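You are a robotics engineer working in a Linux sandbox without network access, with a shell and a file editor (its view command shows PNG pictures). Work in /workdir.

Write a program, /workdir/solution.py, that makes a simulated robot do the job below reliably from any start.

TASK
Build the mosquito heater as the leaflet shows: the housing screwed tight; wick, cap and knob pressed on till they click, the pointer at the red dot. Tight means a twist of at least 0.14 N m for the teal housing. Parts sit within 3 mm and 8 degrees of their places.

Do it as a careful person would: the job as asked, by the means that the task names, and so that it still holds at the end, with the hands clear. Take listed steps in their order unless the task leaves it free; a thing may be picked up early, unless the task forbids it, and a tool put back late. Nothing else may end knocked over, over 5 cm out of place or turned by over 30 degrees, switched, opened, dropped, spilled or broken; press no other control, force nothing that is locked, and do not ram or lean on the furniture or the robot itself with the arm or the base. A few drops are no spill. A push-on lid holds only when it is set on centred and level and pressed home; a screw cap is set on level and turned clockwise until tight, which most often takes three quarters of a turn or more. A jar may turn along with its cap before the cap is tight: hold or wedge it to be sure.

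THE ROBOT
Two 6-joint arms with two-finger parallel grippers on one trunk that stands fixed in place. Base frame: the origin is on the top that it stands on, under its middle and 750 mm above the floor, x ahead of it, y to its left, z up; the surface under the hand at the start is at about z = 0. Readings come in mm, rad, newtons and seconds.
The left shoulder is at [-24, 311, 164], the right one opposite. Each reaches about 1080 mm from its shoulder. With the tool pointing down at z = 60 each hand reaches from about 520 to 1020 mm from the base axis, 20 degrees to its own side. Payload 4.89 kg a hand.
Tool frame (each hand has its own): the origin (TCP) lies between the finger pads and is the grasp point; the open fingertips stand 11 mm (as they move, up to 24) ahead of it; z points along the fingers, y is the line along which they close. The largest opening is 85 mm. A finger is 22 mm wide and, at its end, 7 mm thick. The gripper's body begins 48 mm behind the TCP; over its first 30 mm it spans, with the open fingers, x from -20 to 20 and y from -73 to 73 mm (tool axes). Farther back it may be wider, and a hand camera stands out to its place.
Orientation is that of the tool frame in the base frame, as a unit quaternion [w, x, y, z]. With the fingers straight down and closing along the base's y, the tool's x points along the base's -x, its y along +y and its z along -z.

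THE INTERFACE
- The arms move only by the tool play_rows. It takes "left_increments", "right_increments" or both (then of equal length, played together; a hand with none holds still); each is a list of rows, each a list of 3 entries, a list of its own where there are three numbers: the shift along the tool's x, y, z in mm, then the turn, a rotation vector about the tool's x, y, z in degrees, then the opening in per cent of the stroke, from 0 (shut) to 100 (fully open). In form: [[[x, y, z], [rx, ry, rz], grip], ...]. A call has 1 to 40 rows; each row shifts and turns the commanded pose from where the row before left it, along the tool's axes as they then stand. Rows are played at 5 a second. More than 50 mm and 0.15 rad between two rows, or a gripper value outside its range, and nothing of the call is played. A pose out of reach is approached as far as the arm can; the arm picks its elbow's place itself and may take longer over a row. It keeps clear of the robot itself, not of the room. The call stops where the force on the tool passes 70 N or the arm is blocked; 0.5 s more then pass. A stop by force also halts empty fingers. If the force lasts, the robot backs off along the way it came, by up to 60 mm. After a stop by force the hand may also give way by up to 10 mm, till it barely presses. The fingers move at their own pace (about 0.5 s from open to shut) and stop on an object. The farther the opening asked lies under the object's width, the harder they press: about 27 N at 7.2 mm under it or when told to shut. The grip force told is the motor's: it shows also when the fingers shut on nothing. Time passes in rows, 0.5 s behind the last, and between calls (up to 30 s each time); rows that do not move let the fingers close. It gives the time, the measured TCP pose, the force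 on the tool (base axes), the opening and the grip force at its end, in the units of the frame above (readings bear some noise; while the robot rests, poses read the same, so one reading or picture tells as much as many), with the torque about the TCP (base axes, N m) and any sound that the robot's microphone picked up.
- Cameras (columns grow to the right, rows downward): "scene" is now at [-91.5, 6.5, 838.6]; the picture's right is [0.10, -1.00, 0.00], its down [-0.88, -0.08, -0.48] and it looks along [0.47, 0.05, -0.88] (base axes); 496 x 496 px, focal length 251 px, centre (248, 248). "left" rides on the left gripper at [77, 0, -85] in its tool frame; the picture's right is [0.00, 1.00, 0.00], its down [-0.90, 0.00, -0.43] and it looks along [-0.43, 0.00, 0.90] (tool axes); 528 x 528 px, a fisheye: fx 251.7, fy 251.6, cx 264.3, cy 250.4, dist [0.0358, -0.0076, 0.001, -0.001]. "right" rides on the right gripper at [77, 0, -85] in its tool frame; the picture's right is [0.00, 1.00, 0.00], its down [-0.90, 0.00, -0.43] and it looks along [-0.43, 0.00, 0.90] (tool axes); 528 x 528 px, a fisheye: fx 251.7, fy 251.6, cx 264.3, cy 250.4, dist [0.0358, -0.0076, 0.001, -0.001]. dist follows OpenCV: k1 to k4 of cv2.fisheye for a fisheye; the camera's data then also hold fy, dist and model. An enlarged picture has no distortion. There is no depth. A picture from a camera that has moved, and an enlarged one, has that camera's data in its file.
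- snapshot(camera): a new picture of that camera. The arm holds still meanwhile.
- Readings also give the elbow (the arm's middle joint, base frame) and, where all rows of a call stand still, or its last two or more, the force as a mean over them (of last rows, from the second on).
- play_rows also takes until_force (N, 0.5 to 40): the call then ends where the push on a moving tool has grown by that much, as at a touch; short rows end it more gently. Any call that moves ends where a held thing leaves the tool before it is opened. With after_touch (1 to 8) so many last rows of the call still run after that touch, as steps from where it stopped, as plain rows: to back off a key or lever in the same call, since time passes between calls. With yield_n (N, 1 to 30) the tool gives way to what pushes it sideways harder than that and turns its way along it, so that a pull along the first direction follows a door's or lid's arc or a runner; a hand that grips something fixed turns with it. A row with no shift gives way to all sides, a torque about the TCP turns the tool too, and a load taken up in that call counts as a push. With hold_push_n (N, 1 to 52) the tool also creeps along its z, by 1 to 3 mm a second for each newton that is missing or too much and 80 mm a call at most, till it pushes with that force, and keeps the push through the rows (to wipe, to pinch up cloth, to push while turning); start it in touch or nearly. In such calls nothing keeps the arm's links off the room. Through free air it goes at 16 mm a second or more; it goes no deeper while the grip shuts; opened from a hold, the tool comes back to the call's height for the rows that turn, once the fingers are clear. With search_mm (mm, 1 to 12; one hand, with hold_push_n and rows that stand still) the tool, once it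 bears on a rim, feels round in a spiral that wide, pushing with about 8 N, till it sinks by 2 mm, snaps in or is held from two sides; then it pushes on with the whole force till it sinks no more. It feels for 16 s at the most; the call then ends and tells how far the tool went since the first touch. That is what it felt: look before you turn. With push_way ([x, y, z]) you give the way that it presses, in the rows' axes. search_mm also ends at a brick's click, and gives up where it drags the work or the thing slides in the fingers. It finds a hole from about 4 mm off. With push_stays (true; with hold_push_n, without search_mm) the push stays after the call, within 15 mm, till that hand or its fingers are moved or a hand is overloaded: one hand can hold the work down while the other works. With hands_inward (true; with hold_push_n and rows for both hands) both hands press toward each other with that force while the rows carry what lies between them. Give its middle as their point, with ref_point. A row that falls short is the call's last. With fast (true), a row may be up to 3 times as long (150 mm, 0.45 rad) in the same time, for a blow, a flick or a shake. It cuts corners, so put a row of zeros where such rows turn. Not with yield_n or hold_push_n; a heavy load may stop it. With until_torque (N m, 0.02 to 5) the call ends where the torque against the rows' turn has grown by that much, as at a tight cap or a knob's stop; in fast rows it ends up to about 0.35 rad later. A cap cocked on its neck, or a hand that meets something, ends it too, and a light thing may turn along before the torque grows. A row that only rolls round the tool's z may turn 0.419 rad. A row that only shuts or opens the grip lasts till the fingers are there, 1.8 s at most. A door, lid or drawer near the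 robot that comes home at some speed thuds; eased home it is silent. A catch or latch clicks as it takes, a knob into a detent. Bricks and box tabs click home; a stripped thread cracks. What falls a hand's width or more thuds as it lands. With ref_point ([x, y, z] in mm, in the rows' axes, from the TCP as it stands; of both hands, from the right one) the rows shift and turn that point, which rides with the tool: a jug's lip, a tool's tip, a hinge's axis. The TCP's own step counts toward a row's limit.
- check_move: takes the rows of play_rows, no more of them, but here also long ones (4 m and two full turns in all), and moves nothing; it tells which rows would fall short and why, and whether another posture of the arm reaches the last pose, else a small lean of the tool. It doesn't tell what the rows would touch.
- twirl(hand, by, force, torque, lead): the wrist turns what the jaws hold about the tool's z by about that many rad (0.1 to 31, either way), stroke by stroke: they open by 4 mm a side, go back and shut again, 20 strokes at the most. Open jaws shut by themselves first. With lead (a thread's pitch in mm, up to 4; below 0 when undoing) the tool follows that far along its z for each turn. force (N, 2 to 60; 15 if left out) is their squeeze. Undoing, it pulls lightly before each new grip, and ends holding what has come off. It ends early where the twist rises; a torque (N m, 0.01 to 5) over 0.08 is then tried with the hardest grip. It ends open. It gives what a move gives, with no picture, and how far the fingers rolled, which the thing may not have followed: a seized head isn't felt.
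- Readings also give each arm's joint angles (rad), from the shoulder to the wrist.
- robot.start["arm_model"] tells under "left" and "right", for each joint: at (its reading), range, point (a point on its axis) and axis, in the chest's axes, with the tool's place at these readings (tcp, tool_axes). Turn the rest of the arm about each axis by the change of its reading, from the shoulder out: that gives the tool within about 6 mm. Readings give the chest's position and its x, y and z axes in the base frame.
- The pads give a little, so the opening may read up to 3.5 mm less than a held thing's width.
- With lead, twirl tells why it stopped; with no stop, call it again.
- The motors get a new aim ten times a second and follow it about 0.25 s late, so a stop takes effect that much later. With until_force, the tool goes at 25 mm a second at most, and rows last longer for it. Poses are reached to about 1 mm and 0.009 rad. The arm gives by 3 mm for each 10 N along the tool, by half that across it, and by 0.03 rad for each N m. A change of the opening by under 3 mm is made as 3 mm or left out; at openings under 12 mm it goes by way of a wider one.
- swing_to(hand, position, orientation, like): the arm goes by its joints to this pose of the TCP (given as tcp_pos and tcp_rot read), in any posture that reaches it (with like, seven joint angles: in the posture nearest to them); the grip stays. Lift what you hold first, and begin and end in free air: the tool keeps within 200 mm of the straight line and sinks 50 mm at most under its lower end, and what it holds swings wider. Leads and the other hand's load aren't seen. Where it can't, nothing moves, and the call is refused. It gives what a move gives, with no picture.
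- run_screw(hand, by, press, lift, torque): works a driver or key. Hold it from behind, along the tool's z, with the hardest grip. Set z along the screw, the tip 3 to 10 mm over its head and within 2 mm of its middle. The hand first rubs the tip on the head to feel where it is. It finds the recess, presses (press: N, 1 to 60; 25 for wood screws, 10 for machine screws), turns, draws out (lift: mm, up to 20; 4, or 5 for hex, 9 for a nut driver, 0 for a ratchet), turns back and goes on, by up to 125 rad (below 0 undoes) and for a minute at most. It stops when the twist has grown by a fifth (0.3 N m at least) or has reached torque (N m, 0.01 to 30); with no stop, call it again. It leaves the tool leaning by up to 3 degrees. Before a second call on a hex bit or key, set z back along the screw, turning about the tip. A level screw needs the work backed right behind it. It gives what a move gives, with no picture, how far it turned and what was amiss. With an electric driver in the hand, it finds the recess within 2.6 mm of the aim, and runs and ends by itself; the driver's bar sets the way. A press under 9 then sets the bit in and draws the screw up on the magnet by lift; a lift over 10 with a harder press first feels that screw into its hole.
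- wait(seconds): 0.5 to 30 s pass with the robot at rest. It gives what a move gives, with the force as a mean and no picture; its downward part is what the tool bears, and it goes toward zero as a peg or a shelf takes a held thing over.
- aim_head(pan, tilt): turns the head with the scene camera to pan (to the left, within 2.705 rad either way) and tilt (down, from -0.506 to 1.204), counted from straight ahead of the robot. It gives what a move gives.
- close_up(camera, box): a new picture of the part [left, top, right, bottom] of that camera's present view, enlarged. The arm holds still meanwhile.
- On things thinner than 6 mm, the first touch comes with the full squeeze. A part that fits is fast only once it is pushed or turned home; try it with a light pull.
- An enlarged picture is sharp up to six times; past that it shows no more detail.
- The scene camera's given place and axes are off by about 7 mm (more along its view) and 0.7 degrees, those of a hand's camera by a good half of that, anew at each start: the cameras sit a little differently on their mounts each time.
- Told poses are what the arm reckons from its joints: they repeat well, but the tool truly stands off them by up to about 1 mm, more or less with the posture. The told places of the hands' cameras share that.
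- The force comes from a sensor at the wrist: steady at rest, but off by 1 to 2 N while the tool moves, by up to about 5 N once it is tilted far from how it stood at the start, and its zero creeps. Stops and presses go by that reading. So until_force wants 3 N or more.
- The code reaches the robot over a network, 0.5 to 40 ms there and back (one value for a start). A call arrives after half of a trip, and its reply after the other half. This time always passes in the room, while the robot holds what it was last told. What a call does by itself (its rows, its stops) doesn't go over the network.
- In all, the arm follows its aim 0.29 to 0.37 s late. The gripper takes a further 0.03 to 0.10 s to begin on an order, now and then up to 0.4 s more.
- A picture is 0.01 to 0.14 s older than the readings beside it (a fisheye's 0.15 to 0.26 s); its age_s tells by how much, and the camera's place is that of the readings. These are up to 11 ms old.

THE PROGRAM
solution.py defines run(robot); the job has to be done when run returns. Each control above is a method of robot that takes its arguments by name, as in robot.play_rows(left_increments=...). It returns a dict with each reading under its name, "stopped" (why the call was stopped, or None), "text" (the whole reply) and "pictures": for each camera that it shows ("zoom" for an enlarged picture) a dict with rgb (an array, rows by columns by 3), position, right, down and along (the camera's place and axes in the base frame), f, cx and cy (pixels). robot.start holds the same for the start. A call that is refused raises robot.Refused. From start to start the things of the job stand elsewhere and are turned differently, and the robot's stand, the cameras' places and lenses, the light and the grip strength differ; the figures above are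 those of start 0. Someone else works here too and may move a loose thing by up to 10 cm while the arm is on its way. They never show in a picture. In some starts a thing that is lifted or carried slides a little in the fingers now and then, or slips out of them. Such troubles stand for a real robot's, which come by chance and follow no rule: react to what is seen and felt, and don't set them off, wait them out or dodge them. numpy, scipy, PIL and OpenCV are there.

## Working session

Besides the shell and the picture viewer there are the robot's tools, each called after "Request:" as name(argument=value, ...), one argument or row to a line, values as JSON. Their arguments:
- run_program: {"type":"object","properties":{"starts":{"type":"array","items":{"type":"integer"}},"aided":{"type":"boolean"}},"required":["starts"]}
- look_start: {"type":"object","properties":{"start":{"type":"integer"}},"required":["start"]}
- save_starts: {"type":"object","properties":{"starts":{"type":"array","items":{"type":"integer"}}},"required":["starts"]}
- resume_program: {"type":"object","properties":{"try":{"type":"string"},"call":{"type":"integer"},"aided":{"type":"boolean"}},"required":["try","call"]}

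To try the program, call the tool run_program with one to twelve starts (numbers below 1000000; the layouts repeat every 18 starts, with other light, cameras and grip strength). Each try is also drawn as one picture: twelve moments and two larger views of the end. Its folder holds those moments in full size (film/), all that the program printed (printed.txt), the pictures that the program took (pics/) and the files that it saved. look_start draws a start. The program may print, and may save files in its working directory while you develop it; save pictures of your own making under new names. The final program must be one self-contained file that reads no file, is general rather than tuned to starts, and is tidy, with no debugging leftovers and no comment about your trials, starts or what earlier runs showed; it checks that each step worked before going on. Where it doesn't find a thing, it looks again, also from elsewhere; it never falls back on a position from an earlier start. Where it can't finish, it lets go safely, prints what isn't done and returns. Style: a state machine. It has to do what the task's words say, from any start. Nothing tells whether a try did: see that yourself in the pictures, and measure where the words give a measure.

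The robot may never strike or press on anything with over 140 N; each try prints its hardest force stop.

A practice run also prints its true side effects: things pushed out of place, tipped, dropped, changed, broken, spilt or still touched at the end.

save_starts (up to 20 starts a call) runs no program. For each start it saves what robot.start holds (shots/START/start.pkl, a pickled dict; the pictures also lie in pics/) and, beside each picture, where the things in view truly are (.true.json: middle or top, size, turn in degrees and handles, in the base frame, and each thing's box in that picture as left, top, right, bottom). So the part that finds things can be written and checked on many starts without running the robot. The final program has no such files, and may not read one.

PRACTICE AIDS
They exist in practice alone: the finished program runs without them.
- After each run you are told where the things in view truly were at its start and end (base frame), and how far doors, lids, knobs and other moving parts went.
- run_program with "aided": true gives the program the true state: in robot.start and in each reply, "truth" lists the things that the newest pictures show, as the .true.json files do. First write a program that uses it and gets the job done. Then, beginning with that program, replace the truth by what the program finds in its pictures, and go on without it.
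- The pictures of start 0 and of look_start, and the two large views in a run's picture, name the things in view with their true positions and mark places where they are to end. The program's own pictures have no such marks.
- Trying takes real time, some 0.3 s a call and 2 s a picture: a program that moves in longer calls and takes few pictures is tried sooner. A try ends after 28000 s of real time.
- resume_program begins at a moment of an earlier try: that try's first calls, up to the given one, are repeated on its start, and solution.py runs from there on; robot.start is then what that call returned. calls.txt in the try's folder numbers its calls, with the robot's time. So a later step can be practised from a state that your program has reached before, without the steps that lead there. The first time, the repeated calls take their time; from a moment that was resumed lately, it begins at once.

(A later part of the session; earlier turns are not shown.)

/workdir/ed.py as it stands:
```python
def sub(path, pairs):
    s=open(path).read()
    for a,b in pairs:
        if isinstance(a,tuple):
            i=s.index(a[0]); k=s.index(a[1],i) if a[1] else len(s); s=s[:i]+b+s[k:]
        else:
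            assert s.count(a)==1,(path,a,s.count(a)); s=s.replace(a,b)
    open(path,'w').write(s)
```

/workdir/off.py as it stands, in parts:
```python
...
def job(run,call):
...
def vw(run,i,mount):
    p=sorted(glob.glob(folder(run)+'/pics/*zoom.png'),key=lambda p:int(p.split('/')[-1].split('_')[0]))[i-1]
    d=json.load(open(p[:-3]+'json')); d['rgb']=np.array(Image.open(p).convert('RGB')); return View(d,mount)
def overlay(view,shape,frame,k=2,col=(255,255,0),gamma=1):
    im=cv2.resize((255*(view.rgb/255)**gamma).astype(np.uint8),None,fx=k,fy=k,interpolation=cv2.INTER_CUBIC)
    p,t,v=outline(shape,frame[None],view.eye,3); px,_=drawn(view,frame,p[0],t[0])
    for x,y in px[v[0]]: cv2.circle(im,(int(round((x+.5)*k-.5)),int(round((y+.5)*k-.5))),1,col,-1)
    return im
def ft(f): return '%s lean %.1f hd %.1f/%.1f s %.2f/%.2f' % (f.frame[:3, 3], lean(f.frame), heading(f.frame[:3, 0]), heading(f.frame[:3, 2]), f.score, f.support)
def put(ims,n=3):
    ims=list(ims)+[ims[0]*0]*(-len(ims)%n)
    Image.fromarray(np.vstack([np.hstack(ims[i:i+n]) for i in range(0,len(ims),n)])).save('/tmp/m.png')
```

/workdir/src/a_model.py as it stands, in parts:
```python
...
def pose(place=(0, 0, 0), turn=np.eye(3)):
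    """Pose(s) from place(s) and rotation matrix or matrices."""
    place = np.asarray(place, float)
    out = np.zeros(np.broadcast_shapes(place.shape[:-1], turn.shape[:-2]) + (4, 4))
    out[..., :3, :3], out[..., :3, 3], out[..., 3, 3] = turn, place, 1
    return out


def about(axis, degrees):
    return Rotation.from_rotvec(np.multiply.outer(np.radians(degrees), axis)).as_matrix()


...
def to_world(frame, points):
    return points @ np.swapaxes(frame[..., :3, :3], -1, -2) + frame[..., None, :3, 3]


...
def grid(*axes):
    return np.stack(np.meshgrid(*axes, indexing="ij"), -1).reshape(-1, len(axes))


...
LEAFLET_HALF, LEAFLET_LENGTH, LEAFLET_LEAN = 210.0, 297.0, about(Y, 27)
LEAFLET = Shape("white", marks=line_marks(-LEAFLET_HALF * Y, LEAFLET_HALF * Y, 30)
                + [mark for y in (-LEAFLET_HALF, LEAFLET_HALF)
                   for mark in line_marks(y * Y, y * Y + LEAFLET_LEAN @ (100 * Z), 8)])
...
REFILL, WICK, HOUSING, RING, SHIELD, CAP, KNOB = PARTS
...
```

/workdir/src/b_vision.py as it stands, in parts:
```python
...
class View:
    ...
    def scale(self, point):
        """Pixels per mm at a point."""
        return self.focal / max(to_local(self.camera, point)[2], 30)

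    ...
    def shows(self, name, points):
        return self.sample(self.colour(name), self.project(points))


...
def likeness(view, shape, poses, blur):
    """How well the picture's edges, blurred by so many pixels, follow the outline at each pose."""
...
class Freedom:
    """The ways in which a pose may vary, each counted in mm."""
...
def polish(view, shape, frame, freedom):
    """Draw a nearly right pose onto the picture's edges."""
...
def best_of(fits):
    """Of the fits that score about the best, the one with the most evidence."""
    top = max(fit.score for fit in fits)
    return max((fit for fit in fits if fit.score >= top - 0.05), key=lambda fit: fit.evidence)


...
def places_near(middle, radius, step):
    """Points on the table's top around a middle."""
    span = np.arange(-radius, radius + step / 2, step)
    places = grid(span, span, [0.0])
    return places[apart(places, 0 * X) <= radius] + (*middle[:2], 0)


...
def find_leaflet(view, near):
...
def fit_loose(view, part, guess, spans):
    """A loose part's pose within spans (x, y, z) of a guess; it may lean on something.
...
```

Request:
run_program(
  starts=[13,16,10,4,5,6],
)

```text
start 13: the program crashed; ended at 53 s after 30 calls; force stops 0; side effects: none; picture: runs/017_start13/film.png
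truly, at the start (base frame, mm): heater foot middle [102.0, 1.0, 19.0], turned -85.0 degrees; yellow refill middle [7.0, 233.0, 33.0], turned -91.0 degrees; clay heating ring middle [33.0, -186.0, 13.0], turned -87.0 degrees; heat shield middle [37.0, -261.0, 14.0], turned -87.0 degrees; teal housing middle [81.0, 216.0, 42.0], turned -91.0 degrees; vented cap middle [108.0, -192.0, 20.0], turned -87.0 degrees; timer knob middle [112.0, -267.0, 13.0], turned -17.0 degrees; heater leaflet middle [310.0, -10.0, 133.0], turned -90.0 degrees; yellow long-sleeved t-shirt middle [565.0, -156.0, 24.0], its own corners (two of the hem, then the upper outer ends) [[627.0, -116.0, 9.0], [631.0, -156.0, 6.0], [601.0, -235.0, 8.0], [488.0, -148.0, 6.0]], the middle of its top edge [589.0, -238.0, 6.0], 18% lying open; folded teal t-shirt middle [305.0, -598.0, 31.0], turned -89.0 degrees; laundry tray middle [560.0, -10.0, 20.0], turned -90.0 degrees; folded teal t-shirt middle [314.0, -593.0, 10.0], turned -91.0 degrees; red t-shirt middle [552.0, 140.0, 23.0], its own corners (two of the hem, then the upper outer ends) [[636.0, 108.0, 7.0], [553.0, 95.0, 26.0], [521.0, 188.0, 6.0], [629.0, 24.0, 6.0]], the middle of its top edge [461.0, 146.0, 8.0], 25% lying open
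truly, at the end (base frame, mm): heater foot middle [102.0, 1.0, 19.0], turned -85.0 degrees; yellow refill middle [7.0, 233.0, 33.0], turned -91.0 degrees; clay heating ring middle [33.0, -186.0, 13.0], turned -87.0 degrees; heat shield middle [37.0, -261.0, 14.0], turned -87.0 degrees; wick middle [5.0, 158.0, 48.0], turned -91.0 degrees; teal housing middle [81.0, 216.0, 42.0], turned -91.0 degrees; vented cap middle [108.0, -192.0, 20.0], turned -87.0 degrees; timer knob middle [112.0, -267.0, 13.0], turned -17.0 degrees; refill tray middle [46.0, 197.0, 27.0], turned -91.0 degrees; heater leaflet middle [310.0, -10.0, 133.0], turned -90.0 degrees
CHANGE_ARM refill left call 0 t 0 cpu 1
CALIBRATE refill right call 2 t 14 cpu 1
  v1 find_foot [100.04  34.91  -3.16] lean 0.0 hd -84.6/0.0 s 0.64/0.99
  v2 find_foot [99.8  35.41 -3.65] lean 0.0 hd -84.8/0.0 s 0.69/0.94
  v3 find_foot [100.79  35.43  -2.32] lean 0.0 hd -84.9/0.0 s 0.70/0.94
  v4 find_foot [100.81  35.19  -2.96] lean 0.0 hd -84.7/0.0 s 0.66/0.93
  v5 find_foot [0. 0. 0.] lean 0.0 hd 0.0/0.0 s 0.00/0.00
  v6 find_foot [100.73  34.65  -2.86] lean 0.0 hd -84.5/0.0 s 0.59/0.84
  mount [ 2.55  1.76 -2.72] [ 0.14 -0.53  0.15] cam [ 76.98  -0.17 -84.59] bias [0.88 0.48 0.  ] [100.49  35.03   0.  ]
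SURVEY refill right call 20 t 35 cpu 5
  v7 find_leaflet [215.03 -10.15   0.  ] lean 0.0 hd -0.2/0.0 s 0.67/1.00
  v8 find_tray [ 48.38 193.24   0.  ] lean 0.0 hd -1.3/0.0 s 0.64/0.90
  stock refill [  9. 233.] 0.57 wick [  7. 159.] 0.32 housing [ 83. 217.] 0.65 shield [108.  38.] 0.37
  v9 find_tray [  76.35 -219.91    0.  ] lean 0.0 hd 2.8/0.0 s 0.71/1.00
  stock ring [  34. -186.] 0.69 cap [ 110. -192.] 0.73 knob [ 113. -268.] 0.73
FIND refill right call 25 t 42 cpu 9
  v10 find_tray [ 47.42 196.97   0.  ] lean 0.0 hd -1.3/0.0 s 0.63/0.96
  stock refill [  8. 233.] 0.54 wick [  6. 158.] 0.37 housing [ 83. 216.] 0.59
  v11 loose refill [  8.03 233.02   5.  ] lean 0.0 hd 0.0/0.0 s 0.51/0.82
  v11 loose refill [  7.36 233.25  56.08] lean 180.0 hd 180.0/0.0 s 0.36/0.62
Traceback (most recent call last):
  File "solution.py", line 1739, in run
    else: Job(Logged(robot)).run()
          ~~~~~~~~~~~~~~~~~~~~~~^^
  File "solution.py", line 1126, in run
    state = getattr(self, state.name.lower())()
  File "solution.py", line 1716, in g
    return f(j)
  File "solution.py", line 1421, in find
    frame = self.search(point)
  File "solution.py", line 1340, in search
    fits.append(self.identify(rough.frame))
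                ~~~~~~~~~~~~~^^^^^^^^^^^^^
  File "solution.py", line 1328, in identify
    return best_of(fit_loose(view, part, frame, (3, 3, 0)) for frame in (guess, flipped))
  File "solution.py", line 432, in best_of
    return max((fit for fit in fits if fit.score >= top - 0.05), key=lambda fit: fit.evidence)
ValueError: max() iterable argument is empty

start 16: the program crashed; ended at 84 s after 47 calls; force stops 0; side effects: none; picture: runs/017_start16/film.png
truly, at the start (base frame, mm): heater foot middle [106.0, -18.0, 19.0], turned -90.0 degrees; yellow refill middle [68.0, 207.0, 33.0], turned -90.0 degrees; clay heating ring middle [13.0, -202.0, 13.0], turned -87.0 degrees; heat shield middle [17.0, -277.0, 14.0], turned -87.0 degrees; teal housing middle [143.0, 193.0, 42.0], turned -90.0 degrees; vented cap middle [88.0, -208.0, 20.0], turned -87.0 degrees; timer knob middle [92.0, -283.0, 13.0], turned -17.0 degrees; laundry tray middle [560.0, -10.0, 20.0], turned -90.0 degrees; yellow long-sleeved t-shirt middle [565.0, -156.0, 24.0], its own corners (two of the hem, then the upper outer ends) [[627.0, -116.0, 9.0], [631.0, -156.0, 6.0], [601.0, -235.0, 8.0], [488.0, -148.0, 6.0]], the middle of its top edge [589.0, -238.0, 6.0], 18% lying open; red t-shirt middle [552.0, 140.0, 23.0], its own corners (two of the hem, then the upper outer ends) [[636.0, 108.0, 7.0], [553.0, 95.0, 26.0], [521.0, 188.0, 6.0], [629.0, 24.0, 6.0]], the middle of its top edge [461.0, 146.0, 8.0], 25% lying open; heater leaflet middle [310.0, -10.0, 133.0], turned -90.0 degrees; folded teal t-shirt middle [305.0, -598.0, 31.0], turned -89.0 degrees; folded teal t-shirt middle [314.0, -593.0, 10.0], turned -91.0 degrees
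truly, at the end (base frame, mm): heater foot middle [139.0, -72.0, 19.0], turned -90.0 degrees; yellow refill middle [68.0, 207.0, 33.0], turned -90.0 degrees; clay heating ring middle [13.0, -202.0, 13.0], turned -87.0 degrees; heat shield middle [17.0, -277.0, 14.0], turned -87.0 degrees; wick middle [68.0, 132.0, 48.0], turned -90.0 degrees; teal housing middle [143.0, 193.0, 42.0], turned -90.0 degrees; vented cap middle [88.0, -208.0, 20.0], turned -87.0 degrees; timer knob middle [92.0, -283.0, 13.0], turned -17.0 degrees; refill tray middle [108.0, 173.0, 27.0], turned -90.0 degrees; heater leaflet middle [310.0, -10.0, 133.0], turned -90.0 degrees
.  ] lean 0.0 hd -0.2/0.0 s 0.74/1.00
  v7 find_tray [106.94 167.96   0.  ] lean 0.0 hd -0.1/0.0 s 0.70/0.96
  stock refill [ 67. 207.] 0.59 wick [ 66. 132.] 0.38 housing [142. 192.] 0.63
  v8 find_tray [  52.48 -240.33    0.  ] lean 0.0 hd 2.7/0.0 s 0.74/1.00
  stock ring [  10. -203.] 0.71 shield [  14. -276.] 0.51 cap [  86. -209.] 0.75 knob [  89. -285.] 0.73
FIND refill right call 22 t 41 cpu 14
MAKE_ROOM refill right call 22 t 41 cpu 14
  hover True [104.46  14.67  48.23   0.     0.  ] 6 27
  v10 find_foot [117.53 -39.67  -0.  ] lean 0.0 hd -89.9/0.0 s 0.69/0.90
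  v10 foot False [117.53 -39.67  -0.  ] lean 0.0 hd -89.9/0.0 s 0.69/0.90
refill, make_room: the foot is not where it was seen
RECOVER refill right call 29 t 57 cpu 15
FIND refill right call 29 t 57 cpu 15
MAKE_ROOM refill right call 29 t 57 cpu 15
  hover True [117.53 -39.67  48.23   0.     0.  ] 0 67
  v11 foot True [116.77 -39.49   0.  ] lean 0.0 hd -89.9/0.0 s 0.68/0.93
  #39 r [138.0, -38.8, 48.8] F [0.0, -0.3, -2.0] Tz 0.02 w 49.2 34.1 4.0 stopped in row 6 (right hand): touch
  v12 foot True [136.55 -39.28   0.  ] lean 0.0 hd -89.9/0.0 s 0.70/0.97
FIND refill right call 42 t 76 cpu 16
  v13 find_tray [105.88 171.27   0.  ] lean 0.0 hd -0.2/0.0 s 0.71/1.00
  stock refill [ 66. 205.] 0.58 wick [ 66. 131.] 0.38 housing [141. 191.] 0.62
  v14 loose refill [ 65.89 206.39   5.  ] lean 0.0 hd 0.0/0.0 s 0.66/0.91
  v14 loose refill [ 64.52 206.66  64.7 ] lean 180.0 hd 180.0/0.0 s 0.41/0.61
Traceback (most recent call last):
  File "solution.py", line 1739, in run
    else: Job(Logged(robot)).run()
          ~~~~~~~~~~~~~~~~~~~~~~^^
  File "solution.py", line 1126, in run
    state = getattr(self, state.name.lower())()
  File "solution.py", line 1716, in g
    return f(j)
  File "solution.py", line 1421, in find
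    frame = self.search(point)
  File "solution.py", line 1340, in search
    fits.append(self.identify(rough.frame))
                ~~~~~~~~~~~~~^^^^^^^^^^^^^
  File "solution.py", line 1328, in identify
    return best_of(fit_loose(view, part, frame, (3, 3, 0)) for frame in (guess, flipped))
  File "solution.py", line 432, in best_of
    return max((fit for fit in fits if fit.score >= top - 0.05), key=lambda fit: fit.evidence)
ValueError: max() iterable argument is empty

start 10: the program crashed; ended at 50 s after 27 calls; force stops 0; side effects: none; picture: runs/017_start10/film.png
truly, at the start (base frame, mm): heater foot middle [136.0, -11.0, 19.0], turned -90.0 degrees; yellow refill middle [61.0, 242.0, 33.0], turned -100.0 degrees; clay heating ring middle [111.0, -109.0, 8.0], turned 88.0 degrees; teal housing middle [132.0, 215.0, 42.0], turned -100.0 degrees; vented cap middle [125.0, -180.0, 20.0], turned -90.0 degrees; timer knob middle [125.0, -255.0, 13.0], turned -20.0 degrees; yellow long-sleeved t-shirt middle [565.0, -156.0, 24.0], its own corners (two of the hem, then the upper outer ends) [[627.0, -116.0, 9.0], [631.0, -156.0, 6.0], [601.0, -235.0, 8.0], [488.0, -148.0, 6.0]], the middle of its top edge [589.0, -238.0, 6.0], 18% lying open; red t-shirt middle [552.0, 140.0, 23.0], its own corners (two of the hem, then the upper outer ends) [[636.0, 108.0, 7.0], [553.0, 95.0, 26.0], [521.0, 188.0, 6.0], [629.0, 24.0, 6.0]], the middle of its top edge [461.0, 146.0, 8.0], 25% lying open; laundry tray middle [560.0, -10.0, 20.0], turned -90.0 degrees; heater leaflet middle [311.0, -8.0, 133.0], turned -90.0 degrees; folded teal t-shirt middle [305.0, -598.0, 31.0], turned -89.0 degrees; folded teal t-shirt middle [314.0, -593.0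, 10.0], turned -91.0 degrees
truly, at the end (base frame, mm): heater foot middle [136.0, -11.0, 19.0], turned -90.0 degrees; yellow refill middle [61.0, 242.0, 33.0], turned -100.0 degrees; clay heating ring middle [111.0, -109.0, 8.0], turned 88.0 degrees; heat shield middle [50.0, -245.0, 14.0], turned -90.0 degrees; wick middle [48.0, 168.0, 48.0], turned -100.0 degrees; teal housing middle [132.0, 215.0, 42.0], turned -100.0 degrees; vented cap middle [125.0, -180.0, 20.0], turned -90.0 degrees; timer knob middle [125.0, -255.0, 13.0], turned -20.0 degrees; refill tray middle [94.0, 201.0, 27.0], turned -100.0 degrees; heater leaflet middle [311.0, -8.0, 133.0], turned -90.0 degrees; heater parts tray middle [90.0, -210.0, 6.0], turned -90.0 degrees
CHANGE_ARM refill left call 0 t 0 cpu 1
CALIBRATE refill right call 2 t 14 cpu 1
  v1 find_foot [132.29  24.99  -0.35] lean 0.0 hd -89.8/0.0 s 0.67/0.90
  v2 find_foot [132.62  24.72   1.12] lean 0.0 hd -89.8/0.0 s 0.68/0.96
  v3 find_foot [132.38  24.46  -0.33] lean 0.0 hd -89.7/0.0 s 0.68/0.89
  v4 find_foot [137.07  24.72   0.5 ] lean 0.0 hd -89.8/0.0 s 0.67/0.89
  v5 find_foot [137.26  20.13   0.47] lean 0.0 hd -89.5/0.0 s 0.69/0.97
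  mount [ 0.31 -2.04 -0.44] [0.08 0.45 0.18] cam [ 76.74   0.07 -84.6 ] bias [-0.97 -0.59  0.  ] [134.94  22.37   0.  ]
SURVEY refill right call 17 t 33 cpu 6
  v6 find_leaflet [212.21  -9.54   0.  ] lean 0.0 hd 0.4/0.0 s 0.70/1.00
  v7 find_tray [ 91.2  197.35   0.  ] lean 0.0 hd -9.9/0.0 s 0.66/0.92
  stock refill [ 58. 242.] 0.59 wick [ 46. 168.] 0.41 housing [130. 215.] 0.64 shield [135.  29.] 0.39
  v8 find_tray [  87.74 -206.49    0.  ] lean 0.0 hd 0.1/0.0 s 0.73/1.00
  stock ring [ 109. -110.] 0.68 shield [  48. -244.] 0.48 cap [ 123. -180.] 0.73 knob [ 123. -256.] 0.68
FIND refill right call 22 t 41 cpu 10
  v9 find_tray [ 92.62 200.68   0.  ] lean 0.0 hd -9.8/0.0 s 0.71/1.00
  stock refill [ 59. 242.] 0.58 wick [ 47. 168.] 0.32 housing [131. 214.] 0.57
  v10 loose refill [ 59.66 241.95   5.  ] lean 0.0 hd 0.0/0.0 s 0.56/0.86
  v10 loose refill [ 57.73 242.93  63.9 ] lean 180.0 hd 180.0/0.0 s 0.36/0.59
Traceback (most recent call last):
  File "solution.py", line 1739, in run
    else: Job(Logged(robot)).run()
          ~~~~~~~~~~~~~~~~~~~~~~^^
  File "solution.py", line 1126, in run
    state = getattr(self, state.name.lower())()
  File "solution.py", line 1716, in g
    return f(j)
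  File "solution.py", line 1421, in find
    frame = self.search(point)
  File "solution.py", line 1340, in search
    fits.append(self.identify(rough.frame))
                ~~~~~~~~~~~~~^^^^^^^^^^^^^
  File "solution.py", line 1328, in identify
    return best_of(fit_loose(view, part, frame, (3, 3, 0)) for frame in (guess, flipped))
  File "solution.py", line 432, in best_of
    return max((fit for fit in fits if fit.score >= top - 0.05), key=lambda fit: fit.evidence)
ValueError: max() iterable argument is empty

start 4: the program crashed; ended at 71 s after 40 calls; force stops 0; side effects: none; picture: runs/017_start4/film.png
truly, at the start (base frame, mm): heater foot middle [109.0, -23.0, 19.0], turned -105.0 degrees; yellow refill middle [6.0, 256.0, 33.0], turned -95.0 degrees; clay heating ring middle [52.0, -181.0, 13.0], turned -88.0 degrees; teal housing middle [79.0, 234.0, 42.0], turned -95.0 degrees; vented cap middle [127.0, -189.0, 20.0], turned -88.0 degrees; timer knob middle [129.0, -264.0, 13.0], turned -18.0 degrees; heater leaflet middle [309.0, -1.0, 133.0], turned -90.0 degrees; yellow long-sleeved t-shirt middle [565.0, -156.0, 24.0], its own corners (two of the hem, then the upper outer ends) [[627.0, -116.0, 9.0], [631.0, -157.0, 6.0], [601.0, -235.0, 8.0], [488.0, -148.0, 6.0]], the middle of its top edge [589.0, -239.0, 6.0], 18% lying open; laundry tray middle [560.0, -10.0, 20.0], turned -90.0 degrees; red t-shirt middle [552.0, 140.0, 23.0], its own corners (two of the hem, then the upper outer ends) [[636.0, 108.0, 7.0], [553.0, 95.0, 26.0], [521.0, 187.0, 6.0], [629.0, 24.0, 6.0]], the middle of its top edge [461.0, 146.0, 8.0], 25% lying open
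truly, at the end (base frame, mm): heater foot middle [129.0, -23.0, 19.0], turned -105.0 degrees; yellow refill middle [6.0, 256.0, 33.0], turned -95.0 degrees; clay heating ring middle [52.0, -181.0, 13.0], turned -88.0 degrees; heat shield middle [54.0, -256.0, 14.0], turned -88.0 degrees; wick middle [-1.0, 182.0, 48.0], turned -95.0 degrees; teal housing middle [79.0, 234.0, 42.0], turned -95.0 degrees; vented cap middle [127.0, -189.0, 20.0], turned -88.0 degrees; timer knob middle [129.0, -264.0, 13.0], turned -18.0 degrees; refill tray middle [42.0, 218.0, 27.0], turned -95.0 degrees; heater leaflet middle [309.0, -1.0, 133.0], turned -90.0 degrees
] lean 0.0 hd -104.6/0.0 s 0.70/0.95
  v4 find_foot [115.74  14.95   0.3 ] lean 0.0 hd -104.5/0.0 s 0.67/0.94
  v5 find_foot [121.7   12.86   0.42] lean 0.0 hd -104.4/0.0 s 0.71/0.96
  mount [-0.52 -3.62 -1.61] [ 0.04 -0.36  0.45] cam [ 76.85   0.03 -84.76] bias [0.87 1.15 0.  ] [117.91  10.99   0.  ]
SURVEY refill right call 17 t 32 cpu 4
  v6 find_leaflet [212.8   -0.03   0.  ] lean 0.0 hd 0.1/0.0 s 0.68/1.00
  v7 find_tray [ 42.19 215.6    0.  ] lean 0.0 hd -5.6/0.0 s 0.62/0.89
  stock refill [  6. 259.] 0.54 wick [ -2. 184.] 0.42 housing [ 79. 236.] 0.64
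  v8 find_tray [  92.9  -214.77    0.  ] lean 0.0 hd 1.5/0.0 s 0.72/1.00
  stock ring [  52. -180.] 0.69 shield [  54. -254.] 0.44 cap [ 127. -188.] 0.72 knob [ 129. -263.] 0.72
FIND refill right call 22 t 40 cpu 10
MAKE_ROOM refill right call 22 t 40 cpu 10
  hover True [117.91  10.99  48.23   0.     0.  ] 0 46
  v9 foot True [118.06  10.71   0.  ] lean 0.0 hd -105.1/0.0 s 0.65/0.94
  #32 r [137.1, 9.8, 48.5] F [0.1, -0.5, -1.3] Tz -0.02 w 48.9 34.5 4.0 stopped in row 6 (right hand): touch
  v10 foot True [137.76  11.4    0.  ] lean 0.0 hd -105.0/0.0 s 0.66/0.95
FIND refill right call 35 t 65 cpu 10
  v11 find_tray [ 42.5  218.48   0.  ] lean 0.0 hd -5.6/0.0 s 0.61/1.00
  stock refill [  6. 257.] 0.49 wick [ -1. 183.] 0.37 housing [ 79. 235.] 0.62
  v12 loose refill [  6.03 257.53   5.  ] lean 0.0 hd 0.0/0.0 s 0.43/0.79
  v12 loose refill [  5.37 257.82  56.08] lean 180.0 hd 180.0/0.0 s 0.41/0.69
Traceback (most recent call last):
  File "solution.py", line 1739, in run
    else: Job(Logged(robot)).run()
          ~~~~~~~~~~~~~~~~~~~~~~^^
  File "solution.py", line 1126, in run
    state = getattr(self, state.name.lower())()
  File "solution.py", line 1716, in g
    return f(j)
  File "solution.py", line 1421, in find
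    frame = self.search(point)
  File "solution.py", line 1340, in search
    fits.append(self.identify(rough.frame))
                ~~~~~~~~~~~~~^^^^^^^^^^^^^
  File "solution.py", line 1328, in identify
    return best_of(fit_loose(view, part, frame, (3, 3, 0)) for frame in (guess, flipped))
  File "solution.py", line 432, in best_of
    return max((fit for fit in fits if fit.score >= top - 0.05), key=lambda fit: fit.evidence)
ValueError: max() iterable argument is empty

start 5: the program crashed; ended at 75 s after 40 calls; force stops 0; side effects: none; picture: runs/017_start5/film.png
truly, at the start (base frame, mm): heater foot middle [113.0, -7.0, 19.0], turned -89.0 degrees; yellow refill middle [28.0, 239.0, 33.0], turned -92.0 degrees; clay heating ring middle [5.0, -199.0, 13.0], turned -83.0 degrees; heat shield middle [14.0, -274.0, 14.0], turned -83.0 degrees; wick middle [26.0, 164.0, 48.0], turned -92.0 degrees; teal housing middle [102.0, 222.0, 42.0], turned -92.0 degrees; vented cap middle [81.0, -200.0, 20.0], turned -83.0 degrees; timer knob middle [89.0, -275.0, 13.0], turned -13.0 degrees; heater leaflet middle [310.0, -10.0, 133.0], turned -90.0 degrees; laundry tray middle [560.0, -10.0, 20.0], turned -90.0 degrees; folded teal t-shirt middle [305.0, -598.0, 31.0], turned -89.0 degrees; yellow long-sleeved t-shirt middle [565.0, -156.0, 24.0], its own corners (two of the hem, then the upper outer ends) [[627.0, -116.0, 9.0], [631.0, -156.0, 6.0], [601.0, -235.0, 8.0], [488.0, -148.0, 6.0]], the middle of its top edge [589.0, -238.0, 6.0], 18% lying open; folded teal t-shirt middle [314.0, -593.0, 10.0], turned -91.0 degrees; red t-shirt middle [552.0, 140.0, 23.0], its own corners (two of the hem, then the upper outer ends) [[636.0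, 108.0, 7.0], [553.0, 95.0, 26.0], [521.0, 188.0, 6.0], [629.0, 24.0, 6.0]], the middle of its top edge [461.0, 146.0, 8.0], 25% lying open
truly, at the end (base frame, mm): heater foot middle [137.0, -8.0, 19.0], turned -89.0 degrees; yellow refill middle [28.0, 239.0, 33.0], turned -92.0 degrees; clay heating ring middle [5.0, -199.0, 13.0], turned -83.0 degrees; heat shield middle [14.0, -274.0, 14.0], turned -83.0 degrees; wick middle [26.0, 164.0, 48.0], turned -92.0 degrees; teal housing middle [102.0, 222.0, 42.0], turned -92.0 degrees; vented cap middle [81.0, -200.0, 20.0], turned -83.0 degrees; timer knob middle [89.0, -275.0, 13.0], turned -13.0 degrees; refill tray middle [67.0, 203.0, 27.0], turned -92.0 degrees; heater leaflet middle [310.0, -10.0, 133.0], turned -90.0 degrees
/0.0 s 0.72/0.98
  v4 find_foot [114.72  26.79  -5.15] lean 0.0 hd -89.5/0.0 s 0.67/0.94
  v5 find_foot [111.49  25.51  -4.85] lean 0.0 hd -89.3/0.0 s 0.72/0.98
  mount [ 1.15  4.25 -3.93] [ 0.27  0.23 -0.06] cam [ 76.82   0.   -84.68] bias [0.26 1.61 0.  ] [112.67  27.7    0.  ]
SURVEY refill right call 17 t 33 cpu 6
  v6 find_leaflet [213.83 -91.3    0.  ] lean 0.0 hd 0.0/0.0 s 0.47/0.69
  v7 find_tray [ 67.46 199.48   0.  ] lean 0.0 hd -1.7/0.0 s 0.64/0.90
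  stock refill [ 28. 240.] 0.58 wick [ 26. 165.] 0.44 housing [103. 223.] 0.65 shield [119.  31.] 0.40
  v8 find_tray [  49.74 -229.33    0.  ] lean 0.0 hd 6.6/0.0 s 0.68/1.00
  stock ring [   6. -198.] 0.69 shield [  15. -271.] 0.46 cap [  81. -200.] 0.73 knob [  90. -274.] 0.72
FIND refill right call 22 t 41 cpu 15
MAKE_ROOM refill right call 22 t 41 cpu 15
  hover True [112.67  27.7   48.23   0.     0.  ] 0 44
  v9 foot True [112.58  27.49   0.  ] lean 0.0 hd -89.4/0.0 s 0.71/0.96
  #32 r [136.3, 26.1, 48.9] F [0.0, -0.1, -0.5] Tz 0.01 w 49.3 37.9 4.0 stopped in row 5 (right hand): touch
  v10 foot True [136.32  26.95   0.  ] lean 0.0 hd -89.4/0.0 s 0.72/0.95
FIND refill right call 35 t 68 cpu 15
  v11 find_tray [ 67.07 203.39   0.  ] lean 0.0 hd -1.7/0.0 s 0.66/0.99
  stock refill [ 28. 240.] 0.63 wick [ 25. 165.] 0.37 housing [103. 222.] 0.58
  v12 loose refill [ 27.94 239.67   5.  ] lean 0.0 hd 0.0/0.0 s 0.59/0.91
  v12 loose refill [ 27.56 239.85  56.28] lean 180.0 hd 180.0/0.0 s 0.37/0.69
Traceback (most recent call last):
  File "solution.py", line 1739, in run
    else: Job(Logged(robot)).run()
          ~~~~~~~~~~~~~~~~~~~~~~^^
  File "solution.py", line 1126, in run
    state = getattr(self, state.name.lower())()
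  File "solution.py", line 1716, in g
    return f(j)
  File "solution.py", line 1421, in find
    frame = self.search(point)
  File "solution.py", line 1340, in search
    fits.append(self.identify(rough.frame))
                ~~~~~~~~~~~~~^^^^^^^^^^^^^
  File "solution.py", line 1328, in identify
    return best_of(fit_loose(view, part, frame, (3, 3, 0)) for frame in (guess, flipped))
  File "solution.py", line 432, in best_of
    return max((fit for fit in fits if fit.score >= top - 0.05), key=lambda fit: fit.evidence)
ValueError: max() iterable argument is empty

start 6: the program crashed; ended at 52 s after 27 calls; force stops 0; side effects: none; picture: runs/017_start6/film.png
truly, at the start (base frame, mm): heater foot middle [125.0, -22.0, 19.0], turned -90.0 degrees; yellow refill middle [33.0, 264.0, 33.0], turned -96.0 degrees; heat shield middle [31.0, -237.0, 14.0], turned -91.0 degrees; teal housing middle [106.0, 241.0, 42.0], turned -96.0 degrees; vented cap middle [107.0, -173.0, 20.0], turned -91.0 degrees; timer knob middle [106.0, -248.0, 13.0], turned -21.0 degrees; heater leaflet middle [309.0, -1.0, 133.0], turned -90.0 degrees; laundry tray middle [560.0, -10.0, 20.0], turned -90.0 degrees; yellow long-sleeved t-shirt middle [565.0, -156.0, 24.0], its own corners (two of the hem, then the upper outer ends) [[627.0, -116.0, 9.0], [631.0, -157.0, 6.0], [601.0, -235.0, 8.0], [488.0, -148.0, 6.0]], the middle of its top edge [589.0, -239.0, 6.0], 18% lying open; red t-shirt middle [552.0, 140.0, 23.0], its own corners (two of the hem, then the upper outer ends) [[636.0, 108.0, 7.0], [553.0, 95.0, 26.0], [521.0, 187.0, 6.0], [629.0, 24.0, 6.0]], the middle of its top edge [461.0, 146.0, 8.0], 25% lying open
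truly, at the end (base frame, mm): heater foot middle [125.0, -22.0, 19.0], turned -90.0 degrees; yellow refill middle [33.0, 264.0, 33.0], turned -96.0 degrees; clay heating ring middle [32.0, -162.0, 13.0], turned -91.0 degrees; heat shield middle [31.0, -237.0, 14.0], turned -91.0 degrees; wick middle [26.0, 189.0, 48.0], turned -96.0 degrees; teal housing middle [106.0, 241.0, 42.0], turned -96.0 degrees; vented cap middle [107.0, -173.0, 20.0], turned -91.0 degrees; timer knob middle [106.0, -248.0, 13.0], turned -21.0 degrees; refill tray middle [70.0, 225.0, 27.0], turned -96.0 degrees; heater leaflet middle [309.0, -1.0, 133.0], turned -90.0 degrees; heater parts tray middle [71.0, -203.0, 6.0], turned -91.0 degrees
CHANGE_ARM refill left call 0 t 0 cpu 1
CALIBRATE refill right call 2 t 14 cpu 1
  v1 find_foot [122.59  12.77   4.79] lean 0.0 hd -90.1/0.0 s 0.65/0.95
  v2 find_foot [122.63  12.71   4.79] lean 0.0 hd -90.2/0.0 s 0.66/0.95
  v3 find_foot [122.71  12.42   4.84] lean 0.0 hd -90.3/0.0 s 0.69/0.90
  v4 find_foot [128.2   12.63   4.6 ] lean 0.0 hd -90.2/0.0 s 0.65/0.90
  v5 find_foot [127.88   7.06   5.24] lean 0.0 hd -90.1/0.0 s 0.68/0.96
  mount [ 2.9  -5.43  3.46] [-0.22 -0.04  0.01] cam [ 76.77  -0.05 -84.5 ] bias [ 0.83 -1.1   0.  ] [125.41   9.81   0.  ]
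SURVEY refill right call 17 t 33 cpu 4
  v6 find_leaflet [212.44  -2.97   0.  ] lean 0.0 hd 0.2/0.0 s 0.71/1.00
  v7 find_tray [ 69.55 219.49   0.  ] lean 0.0 hd -5.6/0.0 s 0.60/0.89
  stock refill [ 33. 262.] 0.54 wick [ 26. 188.] 0.37 housing [107. 240.] 0.63
  v8 find_tray [  71.95 -203.8     0.  ] lean 0.0 hd -0.9/0.0 s 0.69/1.00
  stock ring [  32. -164.] 0.68 shield [  32. -237.] 0.44 cap [ 107. -175.] 0.71 knob [ 106. -250.] 0.67
FIND refill right call 22 t 41 cpu 9
  v9 find_tray [ 69.73 223.04   0.  ] lean 0.0 hd -5.6/0.0 s 0.61/0.96
  stock refill [ 33. 262.] 0.50 wick [ 26. 187.] 0.36 housing [107. 239.] 0.55
  v10 loose refill [ 33.29 261.94   5.  ] lean 0.0 hd 0.0/0.0 s 0.49/0.84
  v10 loose refill [ 32.69 262.27  56.09] lean 180.0 hd 180.0/0.0 s 0.41/0.71
Traceback (most recent call last):
  File "solution.py", line 1739, in run
    else: Job(Logged(robot)).run()
          ~~~~~~~~~~~~~~~~~~~~~~^^
  File "solution.py", line 1126, in run
    state = getattr(self, state.name.lower())()
  File "solution.py", line 1716, in g
    return f(j)
  File "solution.py", line 1421, in find
    frame = self.search(point)
  File "solution.py", line 1340, in search
    fits.append(self.identify(rough.frame))
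                ~~~~~~~~~~~~~^^^^^^^^^^^^^
  File "solution.py", line 1328, in identify
    return best_of(fit_loose(view, part, frame, (3, 3, 0)) for frame in (guess, flipped))
  File "solution.py", line 432, in best_of
    return max((fit for fit in fits if fit.score >= top - 0.05), key=lambda fit: fit.evidence)
ValueError: max() iterable argument is empty
```

```bash
cd /workdir && python3 - <<'E'
from ed import sub
sub('src/e_job.py',[('return best_of(fit_loose(view, part, frame, (3, 3, 0)) for frame in (guess, flipped))','return best_of([fit_loose(view, part, frame, (3, 3, 0)) for frame in (guess, flipped)])')])
from off import *
ims=[]
j=job('017_start5',22); v=vw('017_start5',6,j.arm.mount); ims.append(overlay(v,LEAFLET,j.scene.leaflet,1)); print(v.rgb.shape)
for run,call,i,p in (('017_start4',35,12,(6.03,257.53,5)),('017_start16',42,14,(65.89,206.39,5))):
    j=job(run,call); v=vw(run,i,j.arm.mount); ims.append(overlay(v,REFILL.shape,pose(p),1)); ims.append(v.rgb.astype(np.uint8))
put(ims)
E
```

```text
(528, 528, 3)
```

View /tmp/m.png

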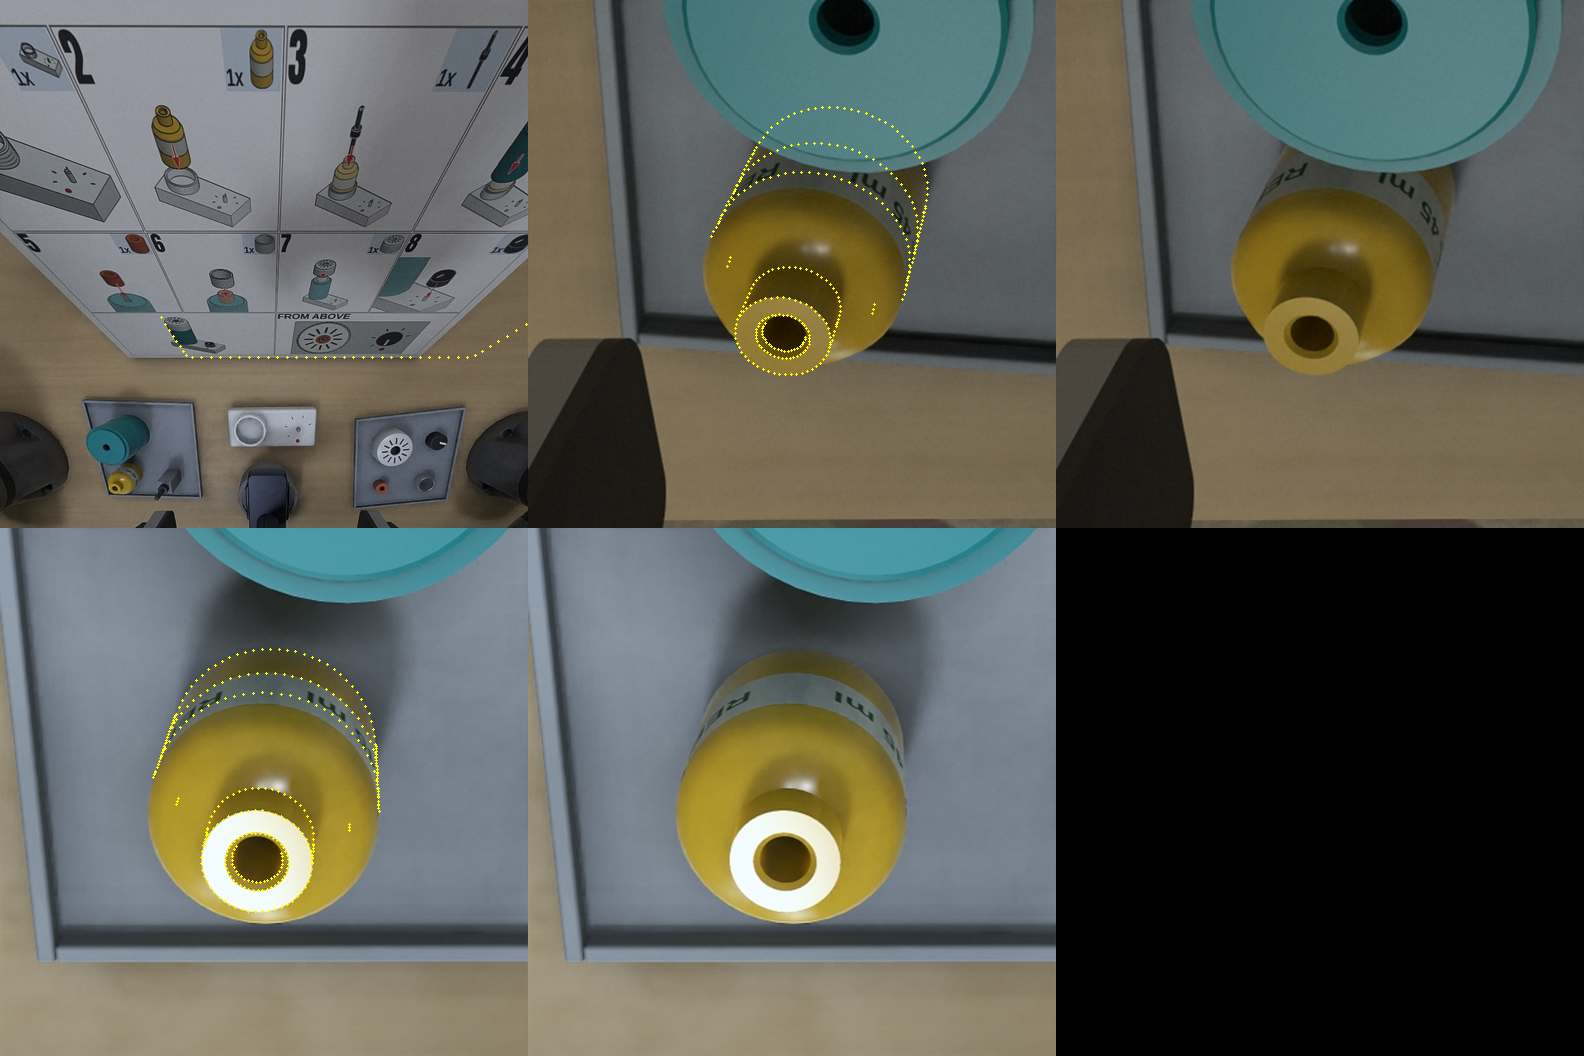

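```bash
cd /workdir && python3 - <<'E'
from off import *
j=job('017_start5',22); v=vw('017_start5',6,j.arm.mount)
near=np.array([230.,0,0])
poses = pose(places_near(near, 120, 5)[:, None], about(Z, np.arange(-16, 17, 2))).reshape(-1, 4, 4)
edge = grid([0], np.linspace(-0.9, 0.9, 9) * LEAFLET_HALF, [0])
paper, before = (v.shows("grey", to_world(poses, edge + x * X)).mean(1) for x in (12, -12))
c=paper-before; print(c.max(), (c>=c.max()-.4).sum(), v.scale(near))
ps=pose(grid([213.8,215],np.arange(-100,30,5),[0]))
for b in (0.5*5*v.scale(near),0.5): print(likeness(v,LEAFLET,ps,b).reshape(2,-1))
print(ft(polish(v,LEAFLET,pose((213.8,-10,0)),Freedom((X,Y),(Z,),lever=147))))
print(ft(find_leaflet(v,near)))
for run,call,i,p in (('017_start4',35,12,(6.03,257.53,5)),('017_start16',42,14,(65.89,206.39,5)),('017_start5',35,12,(27.94,239.67,5))):
    j=job(run,call); v=vw(run,i,j.arm.mount)
    zs=np.arange(12,40,.5); sc=[likeness(v,replace(REFILL.shape,tubes=[(0,20.2,0,4)]+[(0,20.2,z,z+4.4) for z in range(4,36,4)],rims=[(20.2,z)]),pose(p)[None],1)[0] for z in zs]
    print([(z,round(float(s),2)) for z,s in zip(zs,sc) if s>.3])
E
```

```text
0.44444442 5037 0.6918373121175968
[[0.37 0.38 0.48 0.43 0.41 0.42 0.42 0.43 0.45 0.45 0.46 0.45 0.45 0.47 0.47 0.51 0.55 0.6  0.71 0.67 0.56 0.56 0.48 0.48 0.54 0.53]
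 [0.35 0.36 0.46 0.42 0.4  0.4  0.41 0.41 0.43 0.43 0.44 0.44 0.43 0.46 0.45 0.49 0.54 0.59 0.69 0.65 0.55 0.53 0.46 0.48 0.53 0.48]]
[[0.39 0.4  0.48 0.4  0.41 0.42 0.43 0.42 0.44 0.44 0.45 0.46 0.45 0.47 0.48 0.48 0.56 0.57 0.69 0.61 0.57 0.52 0.48 0.47 0.54 0.51]
 [0.34 0.38 0.45 0.36 0.38 0.39 0.4  0.38 0.41 0.41 0.41 0.43 0.4  0.43 0.44 0.44 0.52 0.54 0.64 0.57 0.53 0.48 0.44 0.43 0.5  0.44]]
[213.81  -9.07   0.  ] lean 0.0 hd 0.0/0.0 s 0.71/1.00
[213.83 -91.3    0.  ] lean 0.0 hd 0.0/0.0 s 0.47/0.69
[(np.float64(17.5), 0.31), (np.float64(22.0), 0.31), (np.float64(22.5), 0.33), (np.float64(23.0), 0.38), (np.float64(23.5), 0.33), (np.float64(34.0), 0.39), (np.float64(34.5), 0.56), (np.float64(35.0), 0.64), (np.float64(35.5), 0.63), (np.float64(36.0), 0.52), (np.float64(36.5), 0.37), (np.float64(37.0), 0.38), (np.float64(37.5), 0.38), (np.float64(38.0), 0.38), (np.float64(38.5), 0.33)]
[(np.float64(15.0), 0.33), (np.float64(15.5), 0.44), (np.float64(16.0), 0.51), (np.float64(16.5), 0.55), (np.float64(17.0), 0.55), (np.float64(17.5), 0.53), (np.float64(18.0), 0.46), (np.float64(18.5), 0.35), (np.float64(28.5), 0.32), (np.float64(29.0), 0.37), (np.float64(29.5), 0.37), (np.float64(30.0), 0.32), (np.float64(33.0), 0.33), (np.float64(33.5), 0.42), (np.float64(34.0), 0.53), (np.float64(34.5), 0.63), (np.float64(35.0), 0.66), (np.float64(35.5), 0.67), (np.float64(36.0), 0.62), (np.float64(36.5), 0.61), (np.float64(37.0), 0.59), (np.float64(37.5), 0.55), (np.float64(38.0), 0.49), (np.float64(38.5), 0.41), (np.float64(39.0), 0.33)]
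[(np.float64(15.5), 0.33), (np.float64(16.0), 0.48), (np.float64(16.5), 0.55), (np.float64(17.0), 0.55), (np.float64(17.5), 0.51), (np.float64(18.0), 0.39), (np.float64(29.5), 0.31), (np.float64(33.5), 0.33), (np.float64(34.0), 0.49), (np.float64(34.5), 0.61), (np.float64(35.0), 0.66), (np.float64(35.5), 0.64), (np.float64(36.0), 0.53), (np.float64(36.5), 0.46), (np.float64(37.0), 0.44), (np.float64(37.5), 0.44), (np.float64(38.0), 0.42), (np.float64(38.5), 0.36), (np.float64(39.0), 0.31)]
```

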